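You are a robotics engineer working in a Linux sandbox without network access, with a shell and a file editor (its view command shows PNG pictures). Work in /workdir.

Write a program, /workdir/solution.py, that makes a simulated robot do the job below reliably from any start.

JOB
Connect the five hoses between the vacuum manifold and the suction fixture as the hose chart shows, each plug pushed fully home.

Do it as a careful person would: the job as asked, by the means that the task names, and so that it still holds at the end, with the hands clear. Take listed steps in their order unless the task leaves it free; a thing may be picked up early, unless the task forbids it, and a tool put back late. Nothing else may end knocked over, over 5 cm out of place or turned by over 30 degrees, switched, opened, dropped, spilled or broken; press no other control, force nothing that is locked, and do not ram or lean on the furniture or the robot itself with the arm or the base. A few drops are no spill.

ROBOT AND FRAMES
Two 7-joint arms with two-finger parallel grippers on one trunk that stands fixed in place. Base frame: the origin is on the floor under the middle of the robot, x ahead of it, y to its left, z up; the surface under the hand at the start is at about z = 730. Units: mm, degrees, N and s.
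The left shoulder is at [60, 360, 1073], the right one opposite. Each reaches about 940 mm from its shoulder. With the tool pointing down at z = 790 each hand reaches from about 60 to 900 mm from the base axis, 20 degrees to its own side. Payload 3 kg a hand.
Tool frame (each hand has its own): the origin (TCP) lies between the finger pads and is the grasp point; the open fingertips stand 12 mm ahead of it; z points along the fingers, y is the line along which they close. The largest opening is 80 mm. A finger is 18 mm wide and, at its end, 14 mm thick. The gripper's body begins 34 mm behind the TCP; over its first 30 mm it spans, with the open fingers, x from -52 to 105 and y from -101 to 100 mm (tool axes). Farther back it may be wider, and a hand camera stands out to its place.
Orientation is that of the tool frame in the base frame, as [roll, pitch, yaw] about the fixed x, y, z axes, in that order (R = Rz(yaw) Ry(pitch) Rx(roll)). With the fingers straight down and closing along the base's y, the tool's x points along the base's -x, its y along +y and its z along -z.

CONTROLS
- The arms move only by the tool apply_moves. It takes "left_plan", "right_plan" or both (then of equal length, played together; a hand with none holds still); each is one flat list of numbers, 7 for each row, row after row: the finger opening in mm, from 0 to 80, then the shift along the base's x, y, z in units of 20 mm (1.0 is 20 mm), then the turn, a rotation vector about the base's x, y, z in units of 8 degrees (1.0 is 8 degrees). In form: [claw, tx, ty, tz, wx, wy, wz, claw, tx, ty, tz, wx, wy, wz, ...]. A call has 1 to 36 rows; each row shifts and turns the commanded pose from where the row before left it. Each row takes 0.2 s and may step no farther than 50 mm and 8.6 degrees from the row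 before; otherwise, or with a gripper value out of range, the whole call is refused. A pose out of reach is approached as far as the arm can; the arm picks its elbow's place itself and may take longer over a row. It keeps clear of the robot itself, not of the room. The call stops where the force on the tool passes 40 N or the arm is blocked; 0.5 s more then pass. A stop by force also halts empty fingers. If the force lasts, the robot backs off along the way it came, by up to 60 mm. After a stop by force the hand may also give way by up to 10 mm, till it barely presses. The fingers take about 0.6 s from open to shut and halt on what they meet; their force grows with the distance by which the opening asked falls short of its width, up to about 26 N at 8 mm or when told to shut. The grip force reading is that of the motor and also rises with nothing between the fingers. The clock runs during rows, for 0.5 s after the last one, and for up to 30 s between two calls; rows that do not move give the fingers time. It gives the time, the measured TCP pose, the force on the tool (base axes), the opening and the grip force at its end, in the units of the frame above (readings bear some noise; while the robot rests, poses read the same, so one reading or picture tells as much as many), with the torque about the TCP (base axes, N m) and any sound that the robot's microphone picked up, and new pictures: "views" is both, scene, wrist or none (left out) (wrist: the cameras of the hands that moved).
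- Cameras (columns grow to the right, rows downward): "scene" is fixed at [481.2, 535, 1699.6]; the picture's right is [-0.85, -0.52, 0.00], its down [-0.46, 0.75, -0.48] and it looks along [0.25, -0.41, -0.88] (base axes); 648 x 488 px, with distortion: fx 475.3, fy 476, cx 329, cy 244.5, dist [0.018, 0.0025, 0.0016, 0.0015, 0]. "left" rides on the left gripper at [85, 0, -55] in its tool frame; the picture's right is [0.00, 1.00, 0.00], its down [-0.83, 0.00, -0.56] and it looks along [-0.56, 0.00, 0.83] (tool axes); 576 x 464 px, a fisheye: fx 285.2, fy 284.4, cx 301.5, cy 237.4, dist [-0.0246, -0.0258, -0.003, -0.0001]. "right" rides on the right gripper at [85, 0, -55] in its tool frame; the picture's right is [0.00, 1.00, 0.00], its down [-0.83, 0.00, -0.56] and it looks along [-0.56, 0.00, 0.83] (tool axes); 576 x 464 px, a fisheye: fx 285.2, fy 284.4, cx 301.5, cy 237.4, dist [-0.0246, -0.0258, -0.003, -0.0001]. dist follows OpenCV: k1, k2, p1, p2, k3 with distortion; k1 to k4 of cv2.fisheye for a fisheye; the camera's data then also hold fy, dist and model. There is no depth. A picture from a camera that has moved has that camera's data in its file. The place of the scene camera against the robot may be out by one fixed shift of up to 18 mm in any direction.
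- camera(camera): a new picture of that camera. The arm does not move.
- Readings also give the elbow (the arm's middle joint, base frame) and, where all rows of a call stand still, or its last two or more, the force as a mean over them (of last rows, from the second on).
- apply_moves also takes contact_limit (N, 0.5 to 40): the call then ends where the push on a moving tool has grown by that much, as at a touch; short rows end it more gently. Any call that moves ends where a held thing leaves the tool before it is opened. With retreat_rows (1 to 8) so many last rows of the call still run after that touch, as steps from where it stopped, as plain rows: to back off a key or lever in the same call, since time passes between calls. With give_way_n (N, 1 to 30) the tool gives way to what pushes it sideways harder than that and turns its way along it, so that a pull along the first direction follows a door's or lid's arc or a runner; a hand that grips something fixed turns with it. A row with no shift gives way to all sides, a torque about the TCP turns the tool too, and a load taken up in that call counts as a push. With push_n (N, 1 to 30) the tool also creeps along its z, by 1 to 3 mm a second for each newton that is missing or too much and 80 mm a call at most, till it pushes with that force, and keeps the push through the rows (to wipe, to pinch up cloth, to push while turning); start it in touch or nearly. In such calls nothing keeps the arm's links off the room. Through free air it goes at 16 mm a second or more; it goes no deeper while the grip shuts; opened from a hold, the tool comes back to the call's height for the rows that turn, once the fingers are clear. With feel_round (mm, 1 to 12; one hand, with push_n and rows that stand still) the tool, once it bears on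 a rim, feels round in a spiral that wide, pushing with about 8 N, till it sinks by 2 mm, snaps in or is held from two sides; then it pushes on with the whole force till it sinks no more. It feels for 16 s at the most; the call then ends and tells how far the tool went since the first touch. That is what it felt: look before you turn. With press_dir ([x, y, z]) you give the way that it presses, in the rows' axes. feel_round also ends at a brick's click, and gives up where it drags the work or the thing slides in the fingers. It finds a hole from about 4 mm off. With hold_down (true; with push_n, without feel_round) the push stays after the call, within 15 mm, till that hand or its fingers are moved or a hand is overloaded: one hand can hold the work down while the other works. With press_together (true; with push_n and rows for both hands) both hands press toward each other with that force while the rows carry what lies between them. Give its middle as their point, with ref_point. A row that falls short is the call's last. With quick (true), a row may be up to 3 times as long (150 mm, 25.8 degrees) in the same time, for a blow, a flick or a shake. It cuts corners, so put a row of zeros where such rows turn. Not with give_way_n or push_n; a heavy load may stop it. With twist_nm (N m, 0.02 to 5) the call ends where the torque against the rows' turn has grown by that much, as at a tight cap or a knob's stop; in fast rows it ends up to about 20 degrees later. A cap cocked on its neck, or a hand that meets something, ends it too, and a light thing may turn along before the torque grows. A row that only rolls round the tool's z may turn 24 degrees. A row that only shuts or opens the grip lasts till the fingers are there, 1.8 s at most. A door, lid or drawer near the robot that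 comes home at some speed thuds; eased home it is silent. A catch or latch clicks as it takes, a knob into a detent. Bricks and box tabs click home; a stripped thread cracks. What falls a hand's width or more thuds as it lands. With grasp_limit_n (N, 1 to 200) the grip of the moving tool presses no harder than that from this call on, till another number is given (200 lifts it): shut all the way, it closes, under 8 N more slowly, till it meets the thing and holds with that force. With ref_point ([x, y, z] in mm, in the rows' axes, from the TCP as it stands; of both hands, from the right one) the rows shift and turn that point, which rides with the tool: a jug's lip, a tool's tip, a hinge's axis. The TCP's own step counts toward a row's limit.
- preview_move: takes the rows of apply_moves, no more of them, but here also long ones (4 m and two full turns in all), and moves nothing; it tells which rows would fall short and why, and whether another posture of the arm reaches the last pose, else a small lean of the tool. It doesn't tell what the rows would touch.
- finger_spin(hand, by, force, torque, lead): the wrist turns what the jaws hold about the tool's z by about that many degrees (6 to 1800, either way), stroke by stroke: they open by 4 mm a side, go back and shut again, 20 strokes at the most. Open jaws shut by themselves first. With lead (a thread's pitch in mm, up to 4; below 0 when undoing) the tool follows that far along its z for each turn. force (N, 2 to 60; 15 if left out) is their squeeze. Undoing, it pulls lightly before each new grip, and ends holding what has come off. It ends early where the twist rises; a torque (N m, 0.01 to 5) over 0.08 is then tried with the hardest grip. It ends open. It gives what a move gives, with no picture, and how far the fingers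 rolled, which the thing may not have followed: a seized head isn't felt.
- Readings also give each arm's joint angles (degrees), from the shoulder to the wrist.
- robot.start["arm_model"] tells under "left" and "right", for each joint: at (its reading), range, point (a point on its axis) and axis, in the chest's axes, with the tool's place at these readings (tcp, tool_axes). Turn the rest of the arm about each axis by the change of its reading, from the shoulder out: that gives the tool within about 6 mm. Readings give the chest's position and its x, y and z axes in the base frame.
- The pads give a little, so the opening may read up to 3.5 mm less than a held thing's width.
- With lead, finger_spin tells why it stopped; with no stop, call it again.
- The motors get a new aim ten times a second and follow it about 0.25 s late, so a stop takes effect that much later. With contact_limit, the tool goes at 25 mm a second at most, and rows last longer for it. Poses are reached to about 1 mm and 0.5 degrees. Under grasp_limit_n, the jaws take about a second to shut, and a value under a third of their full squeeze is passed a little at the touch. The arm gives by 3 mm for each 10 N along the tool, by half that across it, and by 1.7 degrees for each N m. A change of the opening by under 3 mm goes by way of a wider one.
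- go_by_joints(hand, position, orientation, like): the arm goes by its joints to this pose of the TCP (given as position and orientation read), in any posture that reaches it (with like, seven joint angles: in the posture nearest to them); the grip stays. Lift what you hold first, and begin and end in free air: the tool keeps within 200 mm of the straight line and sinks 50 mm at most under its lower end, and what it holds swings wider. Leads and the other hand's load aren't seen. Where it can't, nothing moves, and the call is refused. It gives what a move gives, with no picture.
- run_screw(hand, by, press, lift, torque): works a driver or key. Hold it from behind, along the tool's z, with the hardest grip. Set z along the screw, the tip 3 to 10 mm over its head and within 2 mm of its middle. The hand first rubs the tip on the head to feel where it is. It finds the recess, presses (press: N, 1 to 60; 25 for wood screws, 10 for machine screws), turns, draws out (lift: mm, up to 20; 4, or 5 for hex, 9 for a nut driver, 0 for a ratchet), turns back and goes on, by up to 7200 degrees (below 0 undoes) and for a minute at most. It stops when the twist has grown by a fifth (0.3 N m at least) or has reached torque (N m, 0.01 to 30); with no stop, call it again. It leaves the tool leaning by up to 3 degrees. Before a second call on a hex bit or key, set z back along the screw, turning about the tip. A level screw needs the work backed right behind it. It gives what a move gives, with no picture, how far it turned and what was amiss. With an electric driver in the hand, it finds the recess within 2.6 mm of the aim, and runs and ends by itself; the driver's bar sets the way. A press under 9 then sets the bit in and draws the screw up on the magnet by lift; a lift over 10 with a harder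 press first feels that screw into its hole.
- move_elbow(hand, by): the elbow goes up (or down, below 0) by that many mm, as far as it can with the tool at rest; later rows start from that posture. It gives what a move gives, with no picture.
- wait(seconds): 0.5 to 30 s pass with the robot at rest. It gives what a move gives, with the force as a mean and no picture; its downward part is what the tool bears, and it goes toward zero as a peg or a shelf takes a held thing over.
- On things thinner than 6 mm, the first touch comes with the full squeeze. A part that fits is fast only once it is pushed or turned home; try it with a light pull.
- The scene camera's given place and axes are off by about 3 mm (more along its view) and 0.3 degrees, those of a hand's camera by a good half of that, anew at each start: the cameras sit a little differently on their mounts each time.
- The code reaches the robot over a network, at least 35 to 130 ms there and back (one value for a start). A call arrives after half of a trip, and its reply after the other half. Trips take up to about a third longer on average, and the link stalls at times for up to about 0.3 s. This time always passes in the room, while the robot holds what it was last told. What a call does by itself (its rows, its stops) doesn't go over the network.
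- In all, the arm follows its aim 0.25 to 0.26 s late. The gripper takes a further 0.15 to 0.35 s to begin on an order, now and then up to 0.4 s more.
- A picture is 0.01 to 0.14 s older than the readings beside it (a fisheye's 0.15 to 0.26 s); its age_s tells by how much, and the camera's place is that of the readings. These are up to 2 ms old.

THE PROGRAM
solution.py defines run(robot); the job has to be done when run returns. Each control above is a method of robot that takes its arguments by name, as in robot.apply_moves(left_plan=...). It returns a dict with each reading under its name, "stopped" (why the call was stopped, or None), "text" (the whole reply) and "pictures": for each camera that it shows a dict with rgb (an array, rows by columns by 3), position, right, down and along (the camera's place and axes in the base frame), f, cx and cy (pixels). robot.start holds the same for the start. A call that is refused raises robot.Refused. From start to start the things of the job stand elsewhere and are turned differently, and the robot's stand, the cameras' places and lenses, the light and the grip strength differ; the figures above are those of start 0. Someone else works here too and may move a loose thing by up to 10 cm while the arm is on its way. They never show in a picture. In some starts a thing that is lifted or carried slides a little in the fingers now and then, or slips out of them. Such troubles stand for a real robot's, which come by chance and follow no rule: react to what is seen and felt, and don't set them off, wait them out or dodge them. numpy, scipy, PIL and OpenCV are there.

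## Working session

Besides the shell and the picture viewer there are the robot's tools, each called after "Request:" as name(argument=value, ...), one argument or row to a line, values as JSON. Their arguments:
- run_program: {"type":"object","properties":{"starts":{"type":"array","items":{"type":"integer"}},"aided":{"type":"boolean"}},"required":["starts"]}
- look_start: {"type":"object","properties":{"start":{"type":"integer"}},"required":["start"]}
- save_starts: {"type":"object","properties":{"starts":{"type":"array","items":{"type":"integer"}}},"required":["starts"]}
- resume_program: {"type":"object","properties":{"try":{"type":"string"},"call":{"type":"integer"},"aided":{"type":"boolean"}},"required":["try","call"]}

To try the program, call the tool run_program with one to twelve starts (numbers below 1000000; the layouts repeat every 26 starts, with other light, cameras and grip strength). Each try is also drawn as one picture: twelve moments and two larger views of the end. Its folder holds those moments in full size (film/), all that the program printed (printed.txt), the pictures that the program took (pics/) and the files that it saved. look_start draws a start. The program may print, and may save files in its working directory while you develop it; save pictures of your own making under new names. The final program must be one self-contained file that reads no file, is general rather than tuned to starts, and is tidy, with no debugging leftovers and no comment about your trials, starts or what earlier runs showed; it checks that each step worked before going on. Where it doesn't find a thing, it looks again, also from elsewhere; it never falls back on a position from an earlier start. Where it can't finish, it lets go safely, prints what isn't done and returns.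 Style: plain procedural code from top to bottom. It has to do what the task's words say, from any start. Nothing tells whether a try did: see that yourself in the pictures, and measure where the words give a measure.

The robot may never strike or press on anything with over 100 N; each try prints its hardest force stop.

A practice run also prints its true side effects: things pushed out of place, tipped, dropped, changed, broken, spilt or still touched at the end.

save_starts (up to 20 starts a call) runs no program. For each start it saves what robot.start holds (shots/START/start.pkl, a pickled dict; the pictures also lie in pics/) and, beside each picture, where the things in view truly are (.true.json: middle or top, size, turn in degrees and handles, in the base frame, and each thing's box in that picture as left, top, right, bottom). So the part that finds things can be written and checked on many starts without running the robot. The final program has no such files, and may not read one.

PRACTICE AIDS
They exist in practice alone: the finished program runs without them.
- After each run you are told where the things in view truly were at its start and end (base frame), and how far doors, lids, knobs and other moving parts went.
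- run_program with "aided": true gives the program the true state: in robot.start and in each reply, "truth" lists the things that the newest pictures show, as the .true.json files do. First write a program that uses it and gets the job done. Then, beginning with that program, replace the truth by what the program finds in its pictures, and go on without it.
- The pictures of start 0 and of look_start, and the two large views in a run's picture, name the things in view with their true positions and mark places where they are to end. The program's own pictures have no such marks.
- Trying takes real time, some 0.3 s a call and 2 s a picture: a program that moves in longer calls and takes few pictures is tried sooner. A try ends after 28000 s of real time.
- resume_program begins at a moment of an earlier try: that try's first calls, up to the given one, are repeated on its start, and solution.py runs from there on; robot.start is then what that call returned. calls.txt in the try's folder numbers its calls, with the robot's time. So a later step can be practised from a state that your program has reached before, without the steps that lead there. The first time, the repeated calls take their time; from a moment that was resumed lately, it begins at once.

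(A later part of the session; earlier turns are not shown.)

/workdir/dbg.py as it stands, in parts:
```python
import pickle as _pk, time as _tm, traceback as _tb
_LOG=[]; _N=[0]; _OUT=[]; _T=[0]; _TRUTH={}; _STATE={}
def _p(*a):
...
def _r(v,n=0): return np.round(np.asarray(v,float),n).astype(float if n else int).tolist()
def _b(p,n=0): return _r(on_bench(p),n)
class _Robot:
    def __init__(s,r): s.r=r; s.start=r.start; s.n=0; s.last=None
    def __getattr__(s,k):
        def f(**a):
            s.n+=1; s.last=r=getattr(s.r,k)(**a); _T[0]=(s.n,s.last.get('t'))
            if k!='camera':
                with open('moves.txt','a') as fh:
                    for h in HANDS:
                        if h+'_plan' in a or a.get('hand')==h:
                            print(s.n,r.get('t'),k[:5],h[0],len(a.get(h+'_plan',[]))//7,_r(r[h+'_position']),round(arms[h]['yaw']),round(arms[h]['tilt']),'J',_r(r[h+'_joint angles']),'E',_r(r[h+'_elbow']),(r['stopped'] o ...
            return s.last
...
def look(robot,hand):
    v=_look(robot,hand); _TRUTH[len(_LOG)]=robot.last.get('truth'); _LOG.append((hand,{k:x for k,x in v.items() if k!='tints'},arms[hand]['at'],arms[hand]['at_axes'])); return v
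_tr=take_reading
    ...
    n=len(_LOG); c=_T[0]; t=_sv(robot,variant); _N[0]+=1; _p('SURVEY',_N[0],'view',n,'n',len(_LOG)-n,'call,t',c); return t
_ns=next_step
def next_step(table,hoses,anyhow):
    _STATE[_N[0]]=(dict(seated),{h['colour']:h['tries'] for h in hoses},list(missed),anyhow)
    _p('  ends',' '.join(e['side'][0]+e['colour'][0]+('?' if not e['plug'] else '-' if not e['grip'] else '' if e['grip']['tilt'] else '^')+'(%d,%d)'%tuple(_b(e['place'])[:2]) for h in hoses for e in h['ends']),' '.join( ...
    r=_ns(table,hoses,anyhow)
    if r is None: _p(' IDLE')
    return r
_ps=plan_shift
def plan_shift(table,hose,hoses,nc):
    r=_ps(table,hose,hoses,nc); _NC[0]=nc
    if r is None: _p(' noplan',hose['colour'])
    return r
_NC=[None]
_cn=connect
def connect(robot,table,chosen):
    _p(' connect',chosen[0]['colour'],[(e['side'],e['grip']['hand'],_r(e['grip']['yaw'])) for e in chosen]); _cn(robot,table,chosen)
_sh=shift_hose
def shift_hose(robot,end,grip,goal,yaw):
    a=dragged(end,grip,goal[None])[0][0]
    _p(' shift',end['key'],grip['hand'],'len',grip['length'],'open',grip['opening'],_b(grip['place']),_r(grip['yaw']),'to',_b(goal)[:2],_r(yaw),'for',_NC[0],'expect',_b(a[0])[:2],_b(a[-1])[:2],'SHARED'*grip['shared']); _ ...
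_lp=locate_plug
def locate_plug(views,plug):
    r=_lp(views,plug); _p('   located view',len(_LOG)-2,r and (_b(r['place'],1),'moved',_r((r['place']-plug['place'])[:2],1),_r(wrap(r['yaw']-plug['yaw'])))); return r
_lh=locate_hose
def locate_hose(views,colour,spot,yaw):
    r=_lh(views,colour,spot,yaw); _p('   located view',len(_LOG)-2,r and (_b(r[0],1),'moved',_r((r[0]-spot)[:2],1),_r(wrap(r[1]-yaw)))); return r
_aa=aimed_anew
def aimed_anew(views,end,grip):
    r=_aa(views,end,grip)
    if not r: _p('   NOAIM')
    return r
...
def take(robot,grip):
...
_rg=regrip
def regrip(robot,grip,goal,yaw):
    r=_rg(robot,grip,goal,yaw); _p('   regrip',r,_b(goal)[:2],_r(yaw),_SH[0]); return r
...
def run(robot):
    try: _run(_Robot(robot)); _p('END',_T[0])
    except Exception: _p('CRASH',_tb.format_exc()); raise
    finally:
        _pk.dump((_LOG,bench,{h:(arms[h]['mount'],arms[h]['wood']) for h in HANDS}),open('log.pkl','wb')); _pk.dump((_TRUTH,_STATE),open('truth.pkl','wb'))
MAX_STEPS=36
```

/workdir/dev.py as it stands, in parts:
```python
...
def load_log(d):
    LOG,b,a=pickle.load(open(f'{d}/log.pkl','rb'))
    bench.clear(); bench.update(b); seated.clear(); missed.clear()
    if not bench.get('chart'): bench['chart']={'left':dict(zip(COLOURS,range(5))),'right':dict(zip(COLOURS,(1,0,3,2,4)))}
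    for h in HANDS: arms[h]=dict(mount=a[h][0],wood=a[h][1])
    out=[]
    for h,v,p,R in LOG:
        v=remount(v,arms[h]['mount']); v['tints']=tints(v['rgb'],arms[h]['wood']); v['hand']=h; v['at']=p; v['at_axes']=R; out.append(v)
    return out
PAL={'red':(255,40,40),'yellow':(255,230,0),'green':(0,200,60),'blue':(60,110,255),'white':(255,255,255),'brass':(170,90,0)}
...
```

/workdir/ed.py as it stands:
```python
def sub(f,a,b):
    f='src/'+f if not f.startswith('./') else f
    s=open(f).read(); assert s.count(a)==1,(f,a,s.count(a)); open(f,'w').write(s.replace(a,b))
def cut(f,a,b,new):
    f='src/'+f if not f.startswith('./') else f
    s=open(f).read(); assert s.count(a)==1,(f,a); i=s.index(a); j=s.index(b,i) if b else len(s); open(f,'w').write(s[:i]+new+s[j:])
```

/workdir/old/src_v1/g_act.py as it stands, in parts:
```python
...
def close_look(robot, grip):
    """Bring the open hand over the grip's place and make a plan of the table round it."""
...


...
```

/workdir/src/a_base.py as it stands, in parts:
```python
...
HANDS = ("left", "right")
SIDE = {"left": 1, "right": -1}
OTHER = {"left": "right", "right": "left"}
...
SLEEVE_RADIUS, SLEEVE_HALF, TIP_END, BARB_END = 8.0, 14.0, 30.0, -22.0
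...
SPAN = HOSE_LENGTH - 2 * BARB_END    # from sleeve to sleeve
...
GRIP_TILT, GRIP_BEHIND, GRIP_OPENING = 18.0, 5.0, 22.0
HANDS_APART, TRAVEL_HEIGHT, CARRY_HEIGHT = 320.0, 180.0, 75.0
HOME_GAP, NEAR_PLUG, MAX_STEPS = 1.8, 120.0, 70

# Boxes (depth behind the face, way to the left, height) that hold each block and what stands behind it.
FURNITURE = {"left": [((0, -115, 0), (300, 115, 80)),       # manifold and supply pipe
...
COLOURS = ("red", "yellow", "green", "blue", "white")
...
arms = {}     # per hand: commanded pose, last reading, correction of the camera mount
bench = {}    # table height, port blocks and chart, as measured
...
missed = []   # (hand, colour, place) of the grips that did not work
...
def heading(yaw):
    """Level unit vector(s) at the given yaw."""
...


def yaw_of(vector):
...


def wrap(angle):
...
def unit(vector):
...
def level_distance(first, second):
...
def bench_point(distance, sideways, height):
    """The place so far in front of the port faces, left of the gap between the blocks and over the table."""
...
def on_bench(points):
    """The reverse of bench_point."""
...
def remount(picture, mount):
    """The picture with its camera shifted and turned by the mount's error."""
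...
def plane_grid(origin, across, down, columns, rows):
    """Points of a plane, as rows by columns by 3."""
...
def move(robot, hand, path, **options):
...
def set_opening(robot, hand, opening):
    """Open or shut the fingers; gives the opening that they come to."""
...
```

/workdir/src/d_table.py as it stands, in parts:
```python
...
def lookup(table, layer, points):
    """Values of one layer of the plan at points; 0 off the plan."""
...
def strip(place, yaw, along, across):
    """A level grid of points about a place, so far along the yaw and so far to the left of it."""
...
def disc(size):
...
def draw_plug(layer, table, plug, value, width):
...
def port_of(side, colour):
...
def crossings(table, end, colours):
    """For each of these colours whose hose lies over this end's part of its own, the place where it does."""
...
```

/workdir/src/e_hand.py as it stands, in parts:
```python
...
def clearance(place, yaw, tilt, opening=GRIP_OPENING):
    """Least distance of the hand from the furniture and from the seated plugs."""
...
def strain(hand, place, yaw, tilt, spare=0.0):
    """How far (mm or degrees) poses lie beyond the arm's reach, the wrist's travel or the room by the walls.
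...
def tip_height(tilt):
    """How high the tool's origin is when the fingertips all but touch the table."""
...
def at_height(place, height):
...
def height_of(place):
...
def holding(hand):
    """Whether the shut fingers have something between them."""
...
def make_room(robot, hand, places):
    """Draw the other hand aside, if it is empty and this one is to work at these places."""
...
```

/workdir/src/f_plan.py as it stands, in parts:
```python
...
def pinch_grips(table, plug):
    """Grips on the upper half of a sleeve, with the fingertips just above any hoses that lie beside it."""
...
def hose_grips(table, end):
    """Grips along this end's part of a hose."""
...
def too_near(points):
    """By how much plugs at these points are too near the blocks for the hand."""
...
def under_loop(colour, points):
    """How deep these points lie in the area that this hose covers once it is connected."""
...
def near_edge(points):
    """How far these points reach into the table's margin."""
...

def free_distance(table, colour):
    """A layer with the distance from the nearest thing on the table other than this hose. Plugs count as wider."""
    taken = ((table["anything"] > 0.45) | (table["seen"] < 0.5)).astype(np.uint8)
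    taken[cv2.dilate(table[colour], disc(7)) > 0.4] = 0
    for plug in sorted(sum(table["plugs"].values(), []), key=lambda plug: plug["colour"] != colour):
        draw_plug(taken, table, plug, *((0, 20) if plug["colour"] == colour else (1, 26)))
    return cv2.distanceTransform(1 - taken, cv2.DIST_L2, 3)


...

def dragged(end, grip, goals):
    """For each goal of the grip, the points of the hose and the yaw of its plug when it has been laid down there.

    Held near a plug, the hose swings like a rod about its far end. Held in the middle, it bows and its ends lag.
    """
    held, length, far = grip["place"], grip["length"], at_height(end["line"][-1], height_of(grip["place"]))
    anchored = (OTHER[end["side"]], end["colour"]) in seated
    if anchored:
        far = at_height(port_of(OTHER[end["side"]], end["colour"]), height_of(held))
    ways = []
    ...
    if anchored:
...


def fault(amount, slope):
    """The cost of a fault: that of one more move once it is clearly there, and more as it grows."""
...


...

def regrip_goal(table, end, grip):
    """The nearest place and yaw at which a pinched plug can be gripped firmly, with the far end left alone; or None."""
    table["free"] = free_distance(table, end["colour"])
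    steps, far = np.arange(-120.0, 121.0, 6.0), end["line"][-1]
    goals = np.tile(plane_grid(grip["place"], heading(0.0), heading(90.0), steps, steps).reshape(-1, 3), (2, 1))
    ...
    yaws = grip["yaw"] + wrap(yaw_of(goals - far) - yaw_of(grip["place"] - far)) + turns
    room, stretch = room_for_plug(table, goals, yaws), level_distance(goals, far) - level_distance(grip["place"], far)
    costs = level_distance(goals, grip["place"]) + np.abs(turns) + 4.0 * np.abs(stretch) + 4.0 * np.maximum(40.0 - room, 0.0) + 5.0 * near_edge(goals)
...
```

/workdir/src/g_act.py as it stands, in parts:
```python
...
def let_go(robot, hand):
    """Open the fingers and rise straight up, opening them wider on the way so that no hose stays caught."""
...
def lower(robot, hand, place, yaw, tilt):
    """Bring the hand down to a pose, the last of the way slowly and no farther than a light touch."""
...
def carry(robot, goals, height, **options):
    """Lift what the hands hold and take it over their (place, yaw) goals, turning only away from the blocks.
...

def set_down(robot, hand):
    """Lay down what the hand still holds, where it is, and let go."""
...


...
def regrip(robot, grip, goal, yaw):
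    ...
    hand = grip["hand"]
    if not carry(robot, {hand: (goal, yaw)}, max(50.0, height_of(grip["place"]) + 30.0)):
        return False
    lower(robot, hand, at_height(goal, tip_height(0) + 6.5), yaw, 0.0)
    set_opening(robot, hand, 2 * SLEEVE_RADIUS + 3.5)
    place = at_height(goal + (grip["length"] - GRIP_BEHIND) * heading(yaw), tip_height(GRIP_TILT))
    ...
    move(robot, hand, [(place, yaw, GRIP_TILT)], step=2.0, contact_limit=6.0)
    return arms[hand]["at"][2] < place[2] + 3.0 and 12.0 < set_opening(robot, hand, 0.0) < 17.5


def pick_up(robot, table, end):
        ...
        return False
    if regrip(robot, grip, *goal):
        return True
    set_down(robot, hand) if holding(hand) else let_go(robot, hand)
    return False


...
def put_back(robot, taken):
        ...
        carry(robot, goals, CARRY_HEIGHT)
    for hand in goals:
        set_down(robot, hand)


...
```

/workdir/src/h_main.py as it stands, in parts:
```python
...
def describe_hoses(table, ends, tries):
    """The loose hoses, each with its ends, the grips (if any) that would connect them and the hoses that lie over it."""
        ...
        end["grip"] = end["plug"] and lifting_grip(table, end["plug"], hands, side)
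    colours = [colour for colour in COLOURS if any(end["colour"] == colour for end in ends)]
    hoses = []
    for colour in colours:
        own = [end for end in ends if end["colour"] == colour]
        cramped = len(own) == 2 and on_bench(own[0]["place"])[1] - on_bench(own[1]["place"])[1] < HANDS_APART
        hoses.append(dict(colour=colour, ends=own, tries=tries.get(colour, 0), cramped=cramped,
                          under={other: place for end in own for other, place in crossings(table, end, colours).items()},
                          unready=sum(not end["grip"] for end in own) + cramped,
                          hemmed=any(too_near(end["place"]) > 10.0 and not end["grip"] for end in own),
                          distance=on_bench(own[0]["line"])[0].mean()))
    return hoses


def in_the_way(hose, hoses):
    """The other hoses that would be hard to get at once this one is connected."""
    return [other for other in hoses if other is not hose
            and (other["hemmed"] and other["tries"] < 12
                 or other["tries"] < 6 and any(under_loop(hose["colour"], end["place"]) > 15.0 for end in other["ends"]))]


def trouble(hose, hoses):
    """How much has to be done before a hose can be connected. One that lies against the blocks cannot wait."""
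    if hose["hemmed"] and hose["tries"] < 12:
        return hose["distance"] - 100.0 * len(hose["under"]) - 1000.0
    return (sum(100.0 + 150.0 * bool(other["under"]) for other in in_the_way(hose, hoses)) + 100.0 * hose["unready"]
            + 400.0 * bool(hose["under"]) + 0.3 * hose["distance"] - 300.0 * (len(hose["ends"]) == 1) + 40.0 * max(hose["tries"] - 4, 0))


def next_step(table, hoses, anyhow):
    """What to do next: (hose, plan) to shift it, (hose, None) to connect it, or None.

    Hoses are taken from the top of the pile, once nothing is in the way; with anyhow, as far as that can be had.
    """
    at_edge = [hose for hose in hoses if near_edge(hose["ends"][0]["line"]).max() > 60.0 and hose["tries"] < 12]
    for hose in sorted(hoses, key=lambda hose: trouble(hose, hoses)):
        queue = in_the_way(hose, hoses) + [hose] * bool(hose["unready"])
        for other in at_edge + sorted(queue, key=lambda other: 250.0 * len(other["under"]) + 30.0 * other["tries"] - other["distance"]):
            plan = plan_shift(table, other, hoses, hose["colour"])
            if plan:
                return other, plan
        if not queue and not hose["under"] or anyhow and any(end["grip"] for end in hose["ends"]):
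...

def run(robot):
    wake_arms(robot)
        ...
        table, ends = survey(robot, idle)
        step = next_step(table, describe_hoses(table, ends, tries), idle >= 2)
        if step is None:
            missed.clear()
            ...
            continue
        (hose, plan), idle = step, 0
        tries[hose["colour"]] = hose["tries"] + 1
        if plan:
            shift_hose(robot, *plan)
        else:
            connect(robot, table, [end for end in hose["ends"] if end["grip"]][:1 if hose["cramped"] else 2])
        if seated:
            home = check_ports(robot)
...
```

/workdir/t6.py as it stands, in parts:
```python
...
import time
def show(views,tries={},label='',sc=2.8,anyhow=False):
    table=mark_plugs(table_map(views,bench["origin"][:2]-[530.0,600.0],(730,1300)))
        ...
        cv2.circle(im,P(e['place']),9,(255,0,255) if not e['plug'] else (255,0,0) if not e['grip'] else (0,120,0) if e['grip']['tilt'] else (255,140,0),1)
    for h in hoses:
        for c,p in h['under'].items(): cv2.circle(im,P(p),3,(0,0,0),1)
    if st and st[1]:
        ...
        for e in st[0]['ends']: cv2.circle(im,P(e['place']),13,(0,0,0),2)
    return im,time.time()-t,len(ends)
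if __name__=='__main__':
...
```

View /workdir/v/a.png

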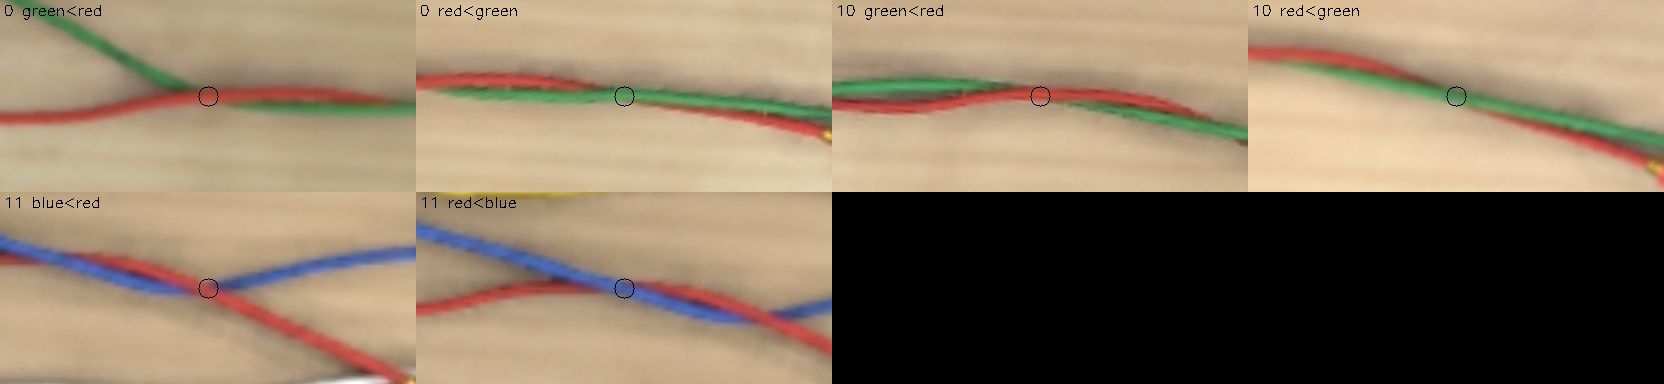

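```bash
cd /workdir && python3 - <<'E'
from ed import *
cut('f_plan.py','def free_distance(table, colour):','def dragged','''def distances_from(taken):
    return cv2.distanceTransform(1 - taken.astype(np.uint8), cv2.DIST_L2, 3)


def mark_room(table, colour):
    """Add to a plan the distance from the nearest plug, and from the nearest thing, that is no part of this hose."""
    taken = ((table["anything"] > 0.45) | (table["seen"] < 0.5)).astype(np.uint8)
    taken[cv2.dilate(table[colour], disc(7)) > 0.4] = 0
    plugs = np.zeros_like(taken)
    for plug in sum(table["plugs"].values(), []):
        if plug["colour"] == colour:
            draw_plug(taken, table, plug, 0, 20)
        else:
            draw_plug(plugs, table, plug, 1, 16)
    table["to_plug"], table["to_anything"] = distances_from(plugs), distances_from(taken | plugs)


def room_for_plug(table, layer, places, yaws):
    return lookup(table, layer, strip(places, yaws, [-20.0, -7.0, 6.0, 19.0], [0.0])).min((-2, -1))


''')
cut('f_plan.py','def fault(amount, slope):','def regrip_goal','''def chance(amount, full):
    """Grows from 0 to 1 as the amount goes from nothing to full."""
    return np.clip(amount / full, 0.0, 1.0)


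def fault(amount, slope):
    """The cost of a fault: that of one more move once it is clearly there, and more as it grows."""
    return ONE_MOVE * chance(amount, 15.0) + slope * np.maximum(amount, 0.0)


def plug_costs(table, end, places, yaws, doubt):
    """How bad it is for a plug to lie at these places, give or take the doubt."""
    side, inward = end["side"], places + doubt * unit(bench_point(-100.0, 0.0, 0.0) - places)
    yaws = wrap(yaws - SIDE[side] * 90.0) + SIDE[side] * 90.0
    crowding = chance(30.0 + doubt - room_for_plug(table, "to_anything", places, yaws), 15.0 + doubt)
    jostling = chance(28.0 + doubt - room_for_plug(table, "to_plug", places, yaws), 2.0 * doubt)
    stuck = (end["grip"] is None) * chance(55.0 - level_distance(places, end["place"]), 30.0)
    looped = np.max([0.0 * yaws] + [weight * fault(under_loop(colour, inward), 0.8) for colour, weight in table["loops"].items()], 0)
    return (fault(too_near(inward), 2.5) + ONE_MOVE * (0.4 * crowding + np.maximum(jostling, stuck)) + looped
            + fault(strain(side, places, yaws - SIDE[side] * 10.0, GRIP_TILT, doubt / 2), 1.0))


def landing_costs(table, hoses, end, after, plug_yaws, doubt):
    """How bad it is for a hose to come to lie along each of these lines, which begin at this end."""
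    hose, line = hoses[end["colour"]], end["line"]
    costs = (plug_costs(table, end, after[:, 0], plug_yaws, doubt) + 6.0 * near_edge(after[:, ::4]).max(1) + too_near(after[:, ::4]).mean(1)
             + 0.8 * ONE_MOVE * chance(14.0 - lookup(table, "to_waiting", after).min(1), 8.0)
             + 0.3 * ONE_MOVE * chance(20.0 - lookup(table, "to_plug", after[:, ::2]).min(1), 10.0))
    for far_end in [other for other in hose["ends"] if other is not end]:
        costs += plug_costs(table, far_end, after[:, -1], yaw_of(after[:, -1] - after[:, -3]), doubt)
        costs += fault(HANDS_APART + 30.0 - SIDE[end["side"]] * (on_bench(after[:, 0])[1] - on_bench(after[:, -1])[1]), 1.0)
    for colour, place in hose["under"].items():
        i = level_distance(line, place).argmin()
        outward = np.maximum(on_bench(after[:, i])[0] - on_bench(line[i])[0], 0.0)
        outermost = on_bench(hoses[colour]["ends"][0]["line"])[0].max()
        costs += 0.7 * level_distance(after[:, i], line[i]) + 4.0 * np.clip(outermost + 1.5 * outward - 440.0, 0.0, 1.5 * outward)
    return costs


def grip_cost(grip):
    return 0.3 * min(grip["length"], 150.0) + 20.0 * (grip["length"] > SLEEVE_HALF) + 150.0 * grip["shared"] + grip["awkward"]


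def cheapest(costs, moves, tries):
    """The best plan among (end, grip, goals, yaws) moves with these costs: its cost and its moves. None if there is none."""
    costs[np.max([level_distance(goals, grip["place"]) for _, grip, goals, _ in moves], 0) < min(25.0 + 10.0 * tries, 80.0)] = np.inf
    for _, grip, goals, yaws in moves:
        costs[strain(grip["hand"], goals, yaws, 0.0, 3.0) > 0] = np.inf
    for i in np.argsort(costs)[:min(np.isfinite(costs).sum(), 200)]:
        if all(clearance(goals[i], yaws[i], 0.0, 30.0) > 8.0 for _, _, goals, yaws in moves):
            return (costs[i] + np.mean([grip_cost(grip) for _, grip, _, _ in moves]),
                    [(end, grip, goals[i], yaws[i]) for end, grip, goals, yaws in moves])
    return None


def along_line(grip, yaws):
    """The yaws at which the hand lies along lines of these yaws with the least turn."""
    return grip["yaw"] + wrap(2 * (yaws - grip["yaw"])) / 2


def plan_drag(table, hoses, end, grip):
    """The best plan for moving a hose with one hand at this grip."""
    line, length, near = end["line"], grip["length"], grip["length"] <= NEAR_PLUG
    steps = np.arange(-240.0, 241.0, 12.0) * (1.0 if near else 1.2)
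    goals = plane_grid(grip["place"], heading(0.0), heading(90.0), steps, steps).reshape(-1, 3)
    after, plug_yaws = dragged(end, grip, goals)
    travelled = level_distance(goals, grip["place"])
    pushed = sum(np.maximum(level_distance(grip["place"], tip) - level_distance(goals, tip), 0.0) for tip in line[[-1] if near else [0, -1]])
    costs = 0.2 * travelled + travelled ** 2 / 600.0 + 3.0 * pushed + landing_costs(table, hoses, end, after, plug_yaws, 14.0 if near else 30.0)
    if (OTHER[end["side"]], end["colour"]) in seated:
        costs[level_distance(goals, port_of(OTHER[end["side"]], end["colour"])) > SPAN - length - 70.0] = np.inf
    return cheapest(costs, [(end, grip, goals, along_line(grip, plug_yaws if near else grip["yaw"] + 0.0 * plug_yaws))], hoses[end["colour"]]["tries"])


def plan_lift(table, hoses, ends, grips):
    """The best plan for lifting a hose near both plugs and laying it down straight."""
    left, right = (grip["place"] for grip in grips)
    free_length = SPAN - sum(grip["length"] + (18.0 if grip["length"] > SLEEVE_HALF else 0.0) for grip in grips)
    apart = max(level_distance(left, right), free_length - 14.0)
    steps, slants = np.arange(-250.0, 251.0, 10.0), np.arange(-24.0, 24.1, 6.0)
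    middles = np.tile(plane_grid((left + right) / 2, heading(0.0), heading(90.0), steps[::2], steps).reshape(-1, 3), (len(slants), 1))
    yaws = bench["yaw"] + 90.0 + np.repeat(slants, len(middles) // len(slants))
    goals = [middles + SIDE[hand] * apart / 2 * heading(yaws) for hand in HANDS]
    along = np.linspace(grips[0]["length"], -apart - grips[1]["length"], len(ends[0]["line"]))
    after = goals[0][:, None] + along[:, None] * heading(yaws)[:, None]
    costs = (0.15 * (level_distance(goals[0], left) + level_distance(goals[1], right)) + 0.5 * np.abs(yaws - bench["yaw"] - 90.0)
             + landing_costs(table, hoses, ends[0], after, yaws, 8.0))
    return cheapest(costs, [(end, grip, places, along_line(grip, yaws)) for end, grip, places in zip(ends, grips, goals)], hoses[ends[0]["colour"]]["tries"])


def plan_shift(table, hoses, colour, waiting):
    """The best plan for bringing a hose to a better place, or None.

    It is to stay off the hoses that wait to be handled, of which the last is the next to be connected.
    """
    hose = hoses[colour]
    mark_room(table, colour)
    table["to_waiting"] = distances_from(sum((table[other] > 0.6 for other in waiting if other != colour and other not in hose["under"]),
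                                             np.zeros_like(table["seen"])) > 0)
    table["loops"] = {**{other: 0.4 for other in hoses if colour != waiting[-1]}, **{other: 1.2 for other in waiting[-1:] + [key[1] for key in seated]}}
    table["loops"].pop(colour, None)
    plans, pair = [], []
    for end in hose["ends"]:
        grips = hose_grips(table, end) + (pinch_grips(table, end["plug"])[:2] if end["plug"] else [])
        plans += [plan_drag(table, hoses, end, grip) for grip in grips]
        pair += sorted((grip for grip in grips if grip["hand"] == end["side"] and grip["length"] <= NEAR_PLUG and not grip["shared"]), key=grip_cost)[:1]
    if len(pair) == 2 and on_bench(pair[0]["place"])[1] - on_bench(pair[1]["place"])[1] > HANDS_APART:
        plans.append(plan_lift(table, hoses, hose["ends"], pair))
    return min(filter(None, plans), key=lambda plan: plan[0], default=None)


''')
sub('f_plan.py','''    table["free"] = free_distance(table, end["colour"])
''','''    mark_room(table, end["colour"])
''')
sub('f_plan.py','room_for_plug(table, goals, yaws)','room_for_plug(table, "to_anything", goals, yaws)')
sub('a_base.py','''HOME_GAP, NEAR_PLUG, MAX_STEPS = 1.8, 120.0, 70
''','''HOME_GAP, NEAR_PLUG, MAX_STEPS = 1.8, 120.0, 70
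ONE_MOVE = 120.0    # the planner's cost of having to shift a hose once more
''')
cut('h_main.py','    colours = [colour for colour in COLOURS if any','def run(robot)','''    colours = [colour for colour in COLOURS if any(end["colour"] == colour for end in ends)]
    hoses = {}
    for colour in colours:
        own = [end for end in ends if end["colour"] == colour]
        cramped = len(own) == 2 and on_bench(own[0]["place"])[1] - on_bench(own[1]["place"])[1] < HANDS_APART
        hoses[colour] = dict(ends=own, tries=tries.get(colour, 0), cramped=cramped,
                             under={other: place for end in own for other, place in crossings(table, end, colours).items()},
                             unready=sum(not end["grip"] for end in own) + cramped,
                             hemmed=any(too_near(end["place"]) > 10.0 and not end["grip"] for end in own),
                             distance=on_bench(own[0]["line"])[0].mean())
    return hoses


def in_the_way(hose, colour):
    """Whether a hose would be hard to get at once the one of that colour is connected. After many tries it is let be."""
    return (hose["hemmed"] and hose["tries"] < 12
            or hose["tries"] < 5 and any(under_loop(colour, end["place"]) > 15.0 for end in hose["ends"]))


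def to_shift(hoses, colour):
    """The hoses that have to be shifted before this one is connected, from the top and the front of the pile."""
    needed = [other for other, hose in hoses.items() if (hose["unready"] if other == colour else in_the_way(hose, colour))]
    on_top = [other for other, hose in hoses.items() if other not in needed and not hose["under"] and hose["tries"] < 3
              and any(other in hoses[low]["under"] for low in needed)]
    return sorted(needed + on_top, key=lambda other: 250.0 * len(hoses[other]["under"]) + 30.0 * hoses[other]["tries"] - hoses[other]["distance"])


def trouble(hoses, colour):
    """How much has to be done before a hose can be connected, and how much lifting it would disturb."""
    hose, queue = hoses[colour], to_shift(hoses, colour)
    moves = (sum(1.0 + 0.7 * bool(hoses[other]["under"]) for other in queue) + 1.7 * len(set(hose["under"]) - set(queue))
             + 0.3 * max(hose["tries"] - 4, 0) - 3.0 * (len(hose["ends"]) == 1))
    return ONE_MOVE * moves + 0.3 * hose["distance"]


def next_step(table, hoses, anyhow):
    """What to do next: (colour, moves) to shift a hose, (colour, None) to connect it, or None.

    A poor shift is made only if nothing better is at hand. With anyhow, a hose is connected as far as that can be had.
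    """
    at_edge = [colour for colour, hose in hoses.items() if near_edge(hose["ends"][0]["line"]).max() > 60.0 and hose["tries"] < 12]
    order, poor = sorted(hoses, key=lambda colour: trouble(hoses, colour)), []
    for colour in order:
        queue = to_shift(hoses, colour)
        for other in at_edge + queue:
            plan = plan_shift(table, hoses, other, queue + [colour])
            if plan and (plan[0] < 2.5 * ONE_MOVE or hoses[other]["hemmed"] or other in at_edge):
                return other, plan[1]
            if plan:
                poor.append((plan[0] + trouble(hoses, colour), other, plan[1]))
        if not queue:
            return colour, None
    if poor:
        return min(poor, key=lambda option: option[0])[1:]
    return next(((colour, None) for colour in order if anyhow and any(end["grip"] for end in hoses[colour]["ends"])), None)


''')
sub('h_main.py','''        step = next_step(table, describe_hoses(table, ends, tries), idle >= 2)
''','''        hoses = describe_hoses(table, ends, tries)
        step = next_step(table, hoses, idle >= 2)
''')
sub('h_main.py','''        (hose, plan), idle = step, 0
        tries[hose["colour"]] = hose["tries"] + 1
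        if plan:
            shift_hose(robot, *plan)
        else:
            connect(robot, table, [end for end in hose["ends"] if end["grip"]][:1 if hose["cramped"] else 2])
''','''        (colour, moves), idle = step, 0
        tries[colour] = hoses[colour]["tries"] + 1
        if moves:
            shift_hose(robot, moves)
        else:
            connect(robot, table, [end for end in hoses[colour]["ends"] if end["grip"]][:1 if hoses[colour]["cramped"] else 2])
''')
cut('g_act.py','def set_down(robot, hand):','def aimed_anew','''def set_down(robot, hands):
    """Lay down what these hands still hold, where it is, and let go."""
    hands = [hand for hand in hands if holding(hand)]
    for hand in hands:
        arm = arms[hand]
        lower(robot, hand, at_height(arm["aim"], tip_height(arm["tilt"]) + 7.0), arm["yaw"], arm["tilt"])
    for hand in hands:
        let_go(robot, hand)


''')
cut('g_act.py','def shift_hose(','def regrip(','''def shift_hose(robot, moves):
    """Take a hose by one or two grips and lay it down at their goals. With plugs seated, a light tug ends the move."""
    goals, height = {}, 0.0
    for end, planned, goal, yaw in moves:
        hand = planned["hand"]
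        make_room(robot, hand, [planned["place"], goal])
        views = close_look(robot, planned)
        grip = views and aimed_anew(views, end, planned)
        if not grip or not take(robot, grip):
            missed.append((hand, end["colour"], planned["place"]))
            for other in goals:
                let_go(robot, other)
            return
        goals[hand] = (goal, yaw)
        height = max(height, 30.0 + 25.0 * len(moves) + 0.33 * min(grip["length"], 200.0), height_of(grip["place"]) + 30.0)
    if not carry(robot, goals, height, **({"contact_limit": 5.0} if seated else {})):
        missed.extend((planned["hand"], end["colour"], planned["place"]) for end, planned, _, _ in moves)
    set_down(robot, goals)


''')
sub('g_act.py','''    if regrip(robot, grip, *goal):
        return True
    set_down(robot, hand) if holding(hand) else let_go(robot, hand)
    return False
''','''    return regrip(robot, grip, *goal)
''')
sub('g_act.py','''    if not carry(robot, {hand: (goal, yaw)}, max(50.0, height_of(grip["place"]) + 30.0)):
        return False
''','''    if not carry(robot, {hand: (goal, yaw)}, max(50.0, height_of(grip["place"]) + 30.0)):
        set_down(robot, [hand])
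        return False
''')
sub('g_act.py','''    return arms[hand]["at"][2] < place[2] + 3.0 and 12.0 < set_opening(robot, hand, 0.0) < 17.5
''','''    if arms[hand]["at"][2] < place[2] + 3.0 and 12.0 < set_opening(robot, hand, 0.0) < 17.5:
        return True
    let_go(robot, hand)
    return False
''')
sub('g_act.py','''    for hand in goals:
        set_down(robot, hand)
''','''    set_down(robot, goals)
''')
# dbg
cut('./dbg.py','_ns=next_step','_cn=connect','''_ns=next_step
def next_step(table,hoses,anyhow):
    _STATE[_N[0]]=(dict(seated),{c:h['tries'] for c,h in hoses.items()},list(missed),anyhow)
    _p('  ends',' '.join(e['side'][0]+e['colour'][0]+('?' if not e['plug'] else '-' if not e['grip'] else '' if e['grip']['tilt'] else '^')+'(%d,%d)'%tuple(_b(e['place'])[:2]) for h in hoses.values() for e in h['ends']),' '.join(k[0]+'<'+''.join(c[0] for c in h['under']) for k,h in hoses.items() if h['under']))
    _PL.clear(); r=_ns(table,hoses,anyhow)
    if _PL: _p(' plans',*_PL)
    if r is None: _p(' IDLE')
    return r
_ps=plan_shift; _PL=[]
def plan_shift(table,hoses,colour,waiting):
    r=_ps(table,hoses,colour,waiting); _PL.append(colour[0]+'/'+waiting[-1][0]+':'+('%d'%r[0] if r else 'none')); return r
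''')
cut('./dbg.py','_sh=shift_hose','_lp=locate_plug','''_sh=shift_hose
def shift_hose(robot,moves):
    for end,grip,goal,yaw in moves:
        _p(' shift' if len(moves)==1 else ' lift',end['side'][0]+end['colour'][0],grip['hand'][0].upper(),'len',int(grip['length']),'open',grip['opening'],_b(grip['place']),_r(grip['yaw']),'to',_b(goal)[:2],_r(yaw),'SHARED'*grip['shared'])
    _sh(robot,moves)
_sw=swing
def swing(robot,hand,*a):
    r=_sw(robot,hand,*a)
    if not r: _p('   NOSWING',hand,_b(a[0]),_r(a[1:]),_RF[0])
    return r
''')
sub('./dbg.py','''            s.n+=1; s.last=r=getattr(s.r,k)(**a); _T''','''            s.n+=1
            try: s.last=r=getattr(s.r,k)(**a)
            except Exception as e: _RF[0]=str(e)[:150]; raise
            _T''')
sub('./dbg.py','''s.n=0; s.last=None''','''s.n=0; s.last=None; s.Refused=r.Refused''')
sub('./dbg.py','''_LOG=[];''','''_RF=[None]; _LOG=[];''')
sub('./dbg.py','''_LOG.append((hand,{k:x for k,x in v.items() if k!='tints'},''','''_LOG.append((hand,{k:(cv2.imencode('.png',x)[1] if k=='rgb' else x) for k,x in v.items() if k!='tints'},''')
sub('./dbg.py',"_p('END',_T[0])","_p('END',_T[0],'rss',__import__('resource').getrusage(0).ru_maxrss//1024)")
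sub('./dbg.py',"MAX_STEPS=36","MAX_STEPS=30")
sub('./dev.py',"        v=remount(v,arms[h]['mount']);","        if v['rgb'].ndim<3: v['rgb']=cv2.imdecode(v['rgb'],1)\n        v=remount(v,arms[h]['mount']);")
cut('./t6.py','    for h in hoses:\n','    return im,time','''    for h in hoses.values():
        for c,p in h['under'].items(): cv2.circle(im,P(p),3,(0,0,0),1)
    if st and st[1]:
        for e,g,goal,yaw in st[1]: cv2.arrowedLine(im,P(g['place']),P(goal),(0,0,0),1,tipLength=0.1)
        af=dragged(e,g,goal[None])[0][0] if len(st[1])==1 else [m[2] for m in st[1]]
        cv2.polylines(im,[np.array([P(p) for p in af])],False,PAL[e['colour']],1)
        for k in (0,-1): cv2.circle(im,P(af[k]),4,PAL[e['colour']],-1)
    elif st:
        for e in hoses[st[0]]['ends']: cv2.circle(im,P(e['place']),13,(0,0,0),2)
''')
sub('./t6.py',"def show(","_ps=plan_shift\ndef plan_shift(table,hoses,colour,waiting):\n    r=_ps(table,hoses,colour,waiting); print(colour[0]+'/'+waiting[-1][0]+':'+('%d'%r[0] if r else 'none'),end=' '); return r\ndef show(")
sub('./sv.py',"""        m=re.search(r'shift .*?\\[(-?\\d+), (-?\\d+), \\d+\\] \\S+ to \\[(-?\\d+), (-?\\d+)\\]',S[n][1])
        if m: cv2""","""        for m in re.finditer(r'(?:shift|lift) .*?\\[(-?\\d+), (-?\\d+), \\d+\\] \\S+ to \\[(-?\\d+), (-?\\d+)\\]',S[n][1]): cv2""")
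E
time python3 t6.py
```

```text
w/y:367 0 2.2 10 | y/b:31 1 2.0 10 | r/y:686 2 1.2 10 | b/b:246 3 2.1 10 | y/b:49 4 1.9 10 | b/y:602 5 2.0 10 | w/y:318 6 1.7 10 | b/y:731 7 1.7 10 | r/r:318 8 1.5 10 | b/y:669 9 2.1 10 | b/b:394 10 1.6 10 | y/y:426 11 1.7 10 | y/w:324 12 1.4 10 | y/w:434 13 2.5 10 | b/y:509 14 2.1 10 | w/y:-7 15 3.0 10 | y/y:32 16 2.0 10 | y/y:470 17 2.1 10 | b/b:292 18 2.0 10 | y/y:122 19 1.8 10 | b/y:503 20 1.6 10 | b/y:563 21 1.6 10 | w/b:366 22 1.6 10 | w/y:15 23 2.0 10 | y/b:19 24 1.8 10 | b/y:587 25 1.7 10 | 
real	1m48.575s
user	1m47.870s
sys	0m2.164s
```

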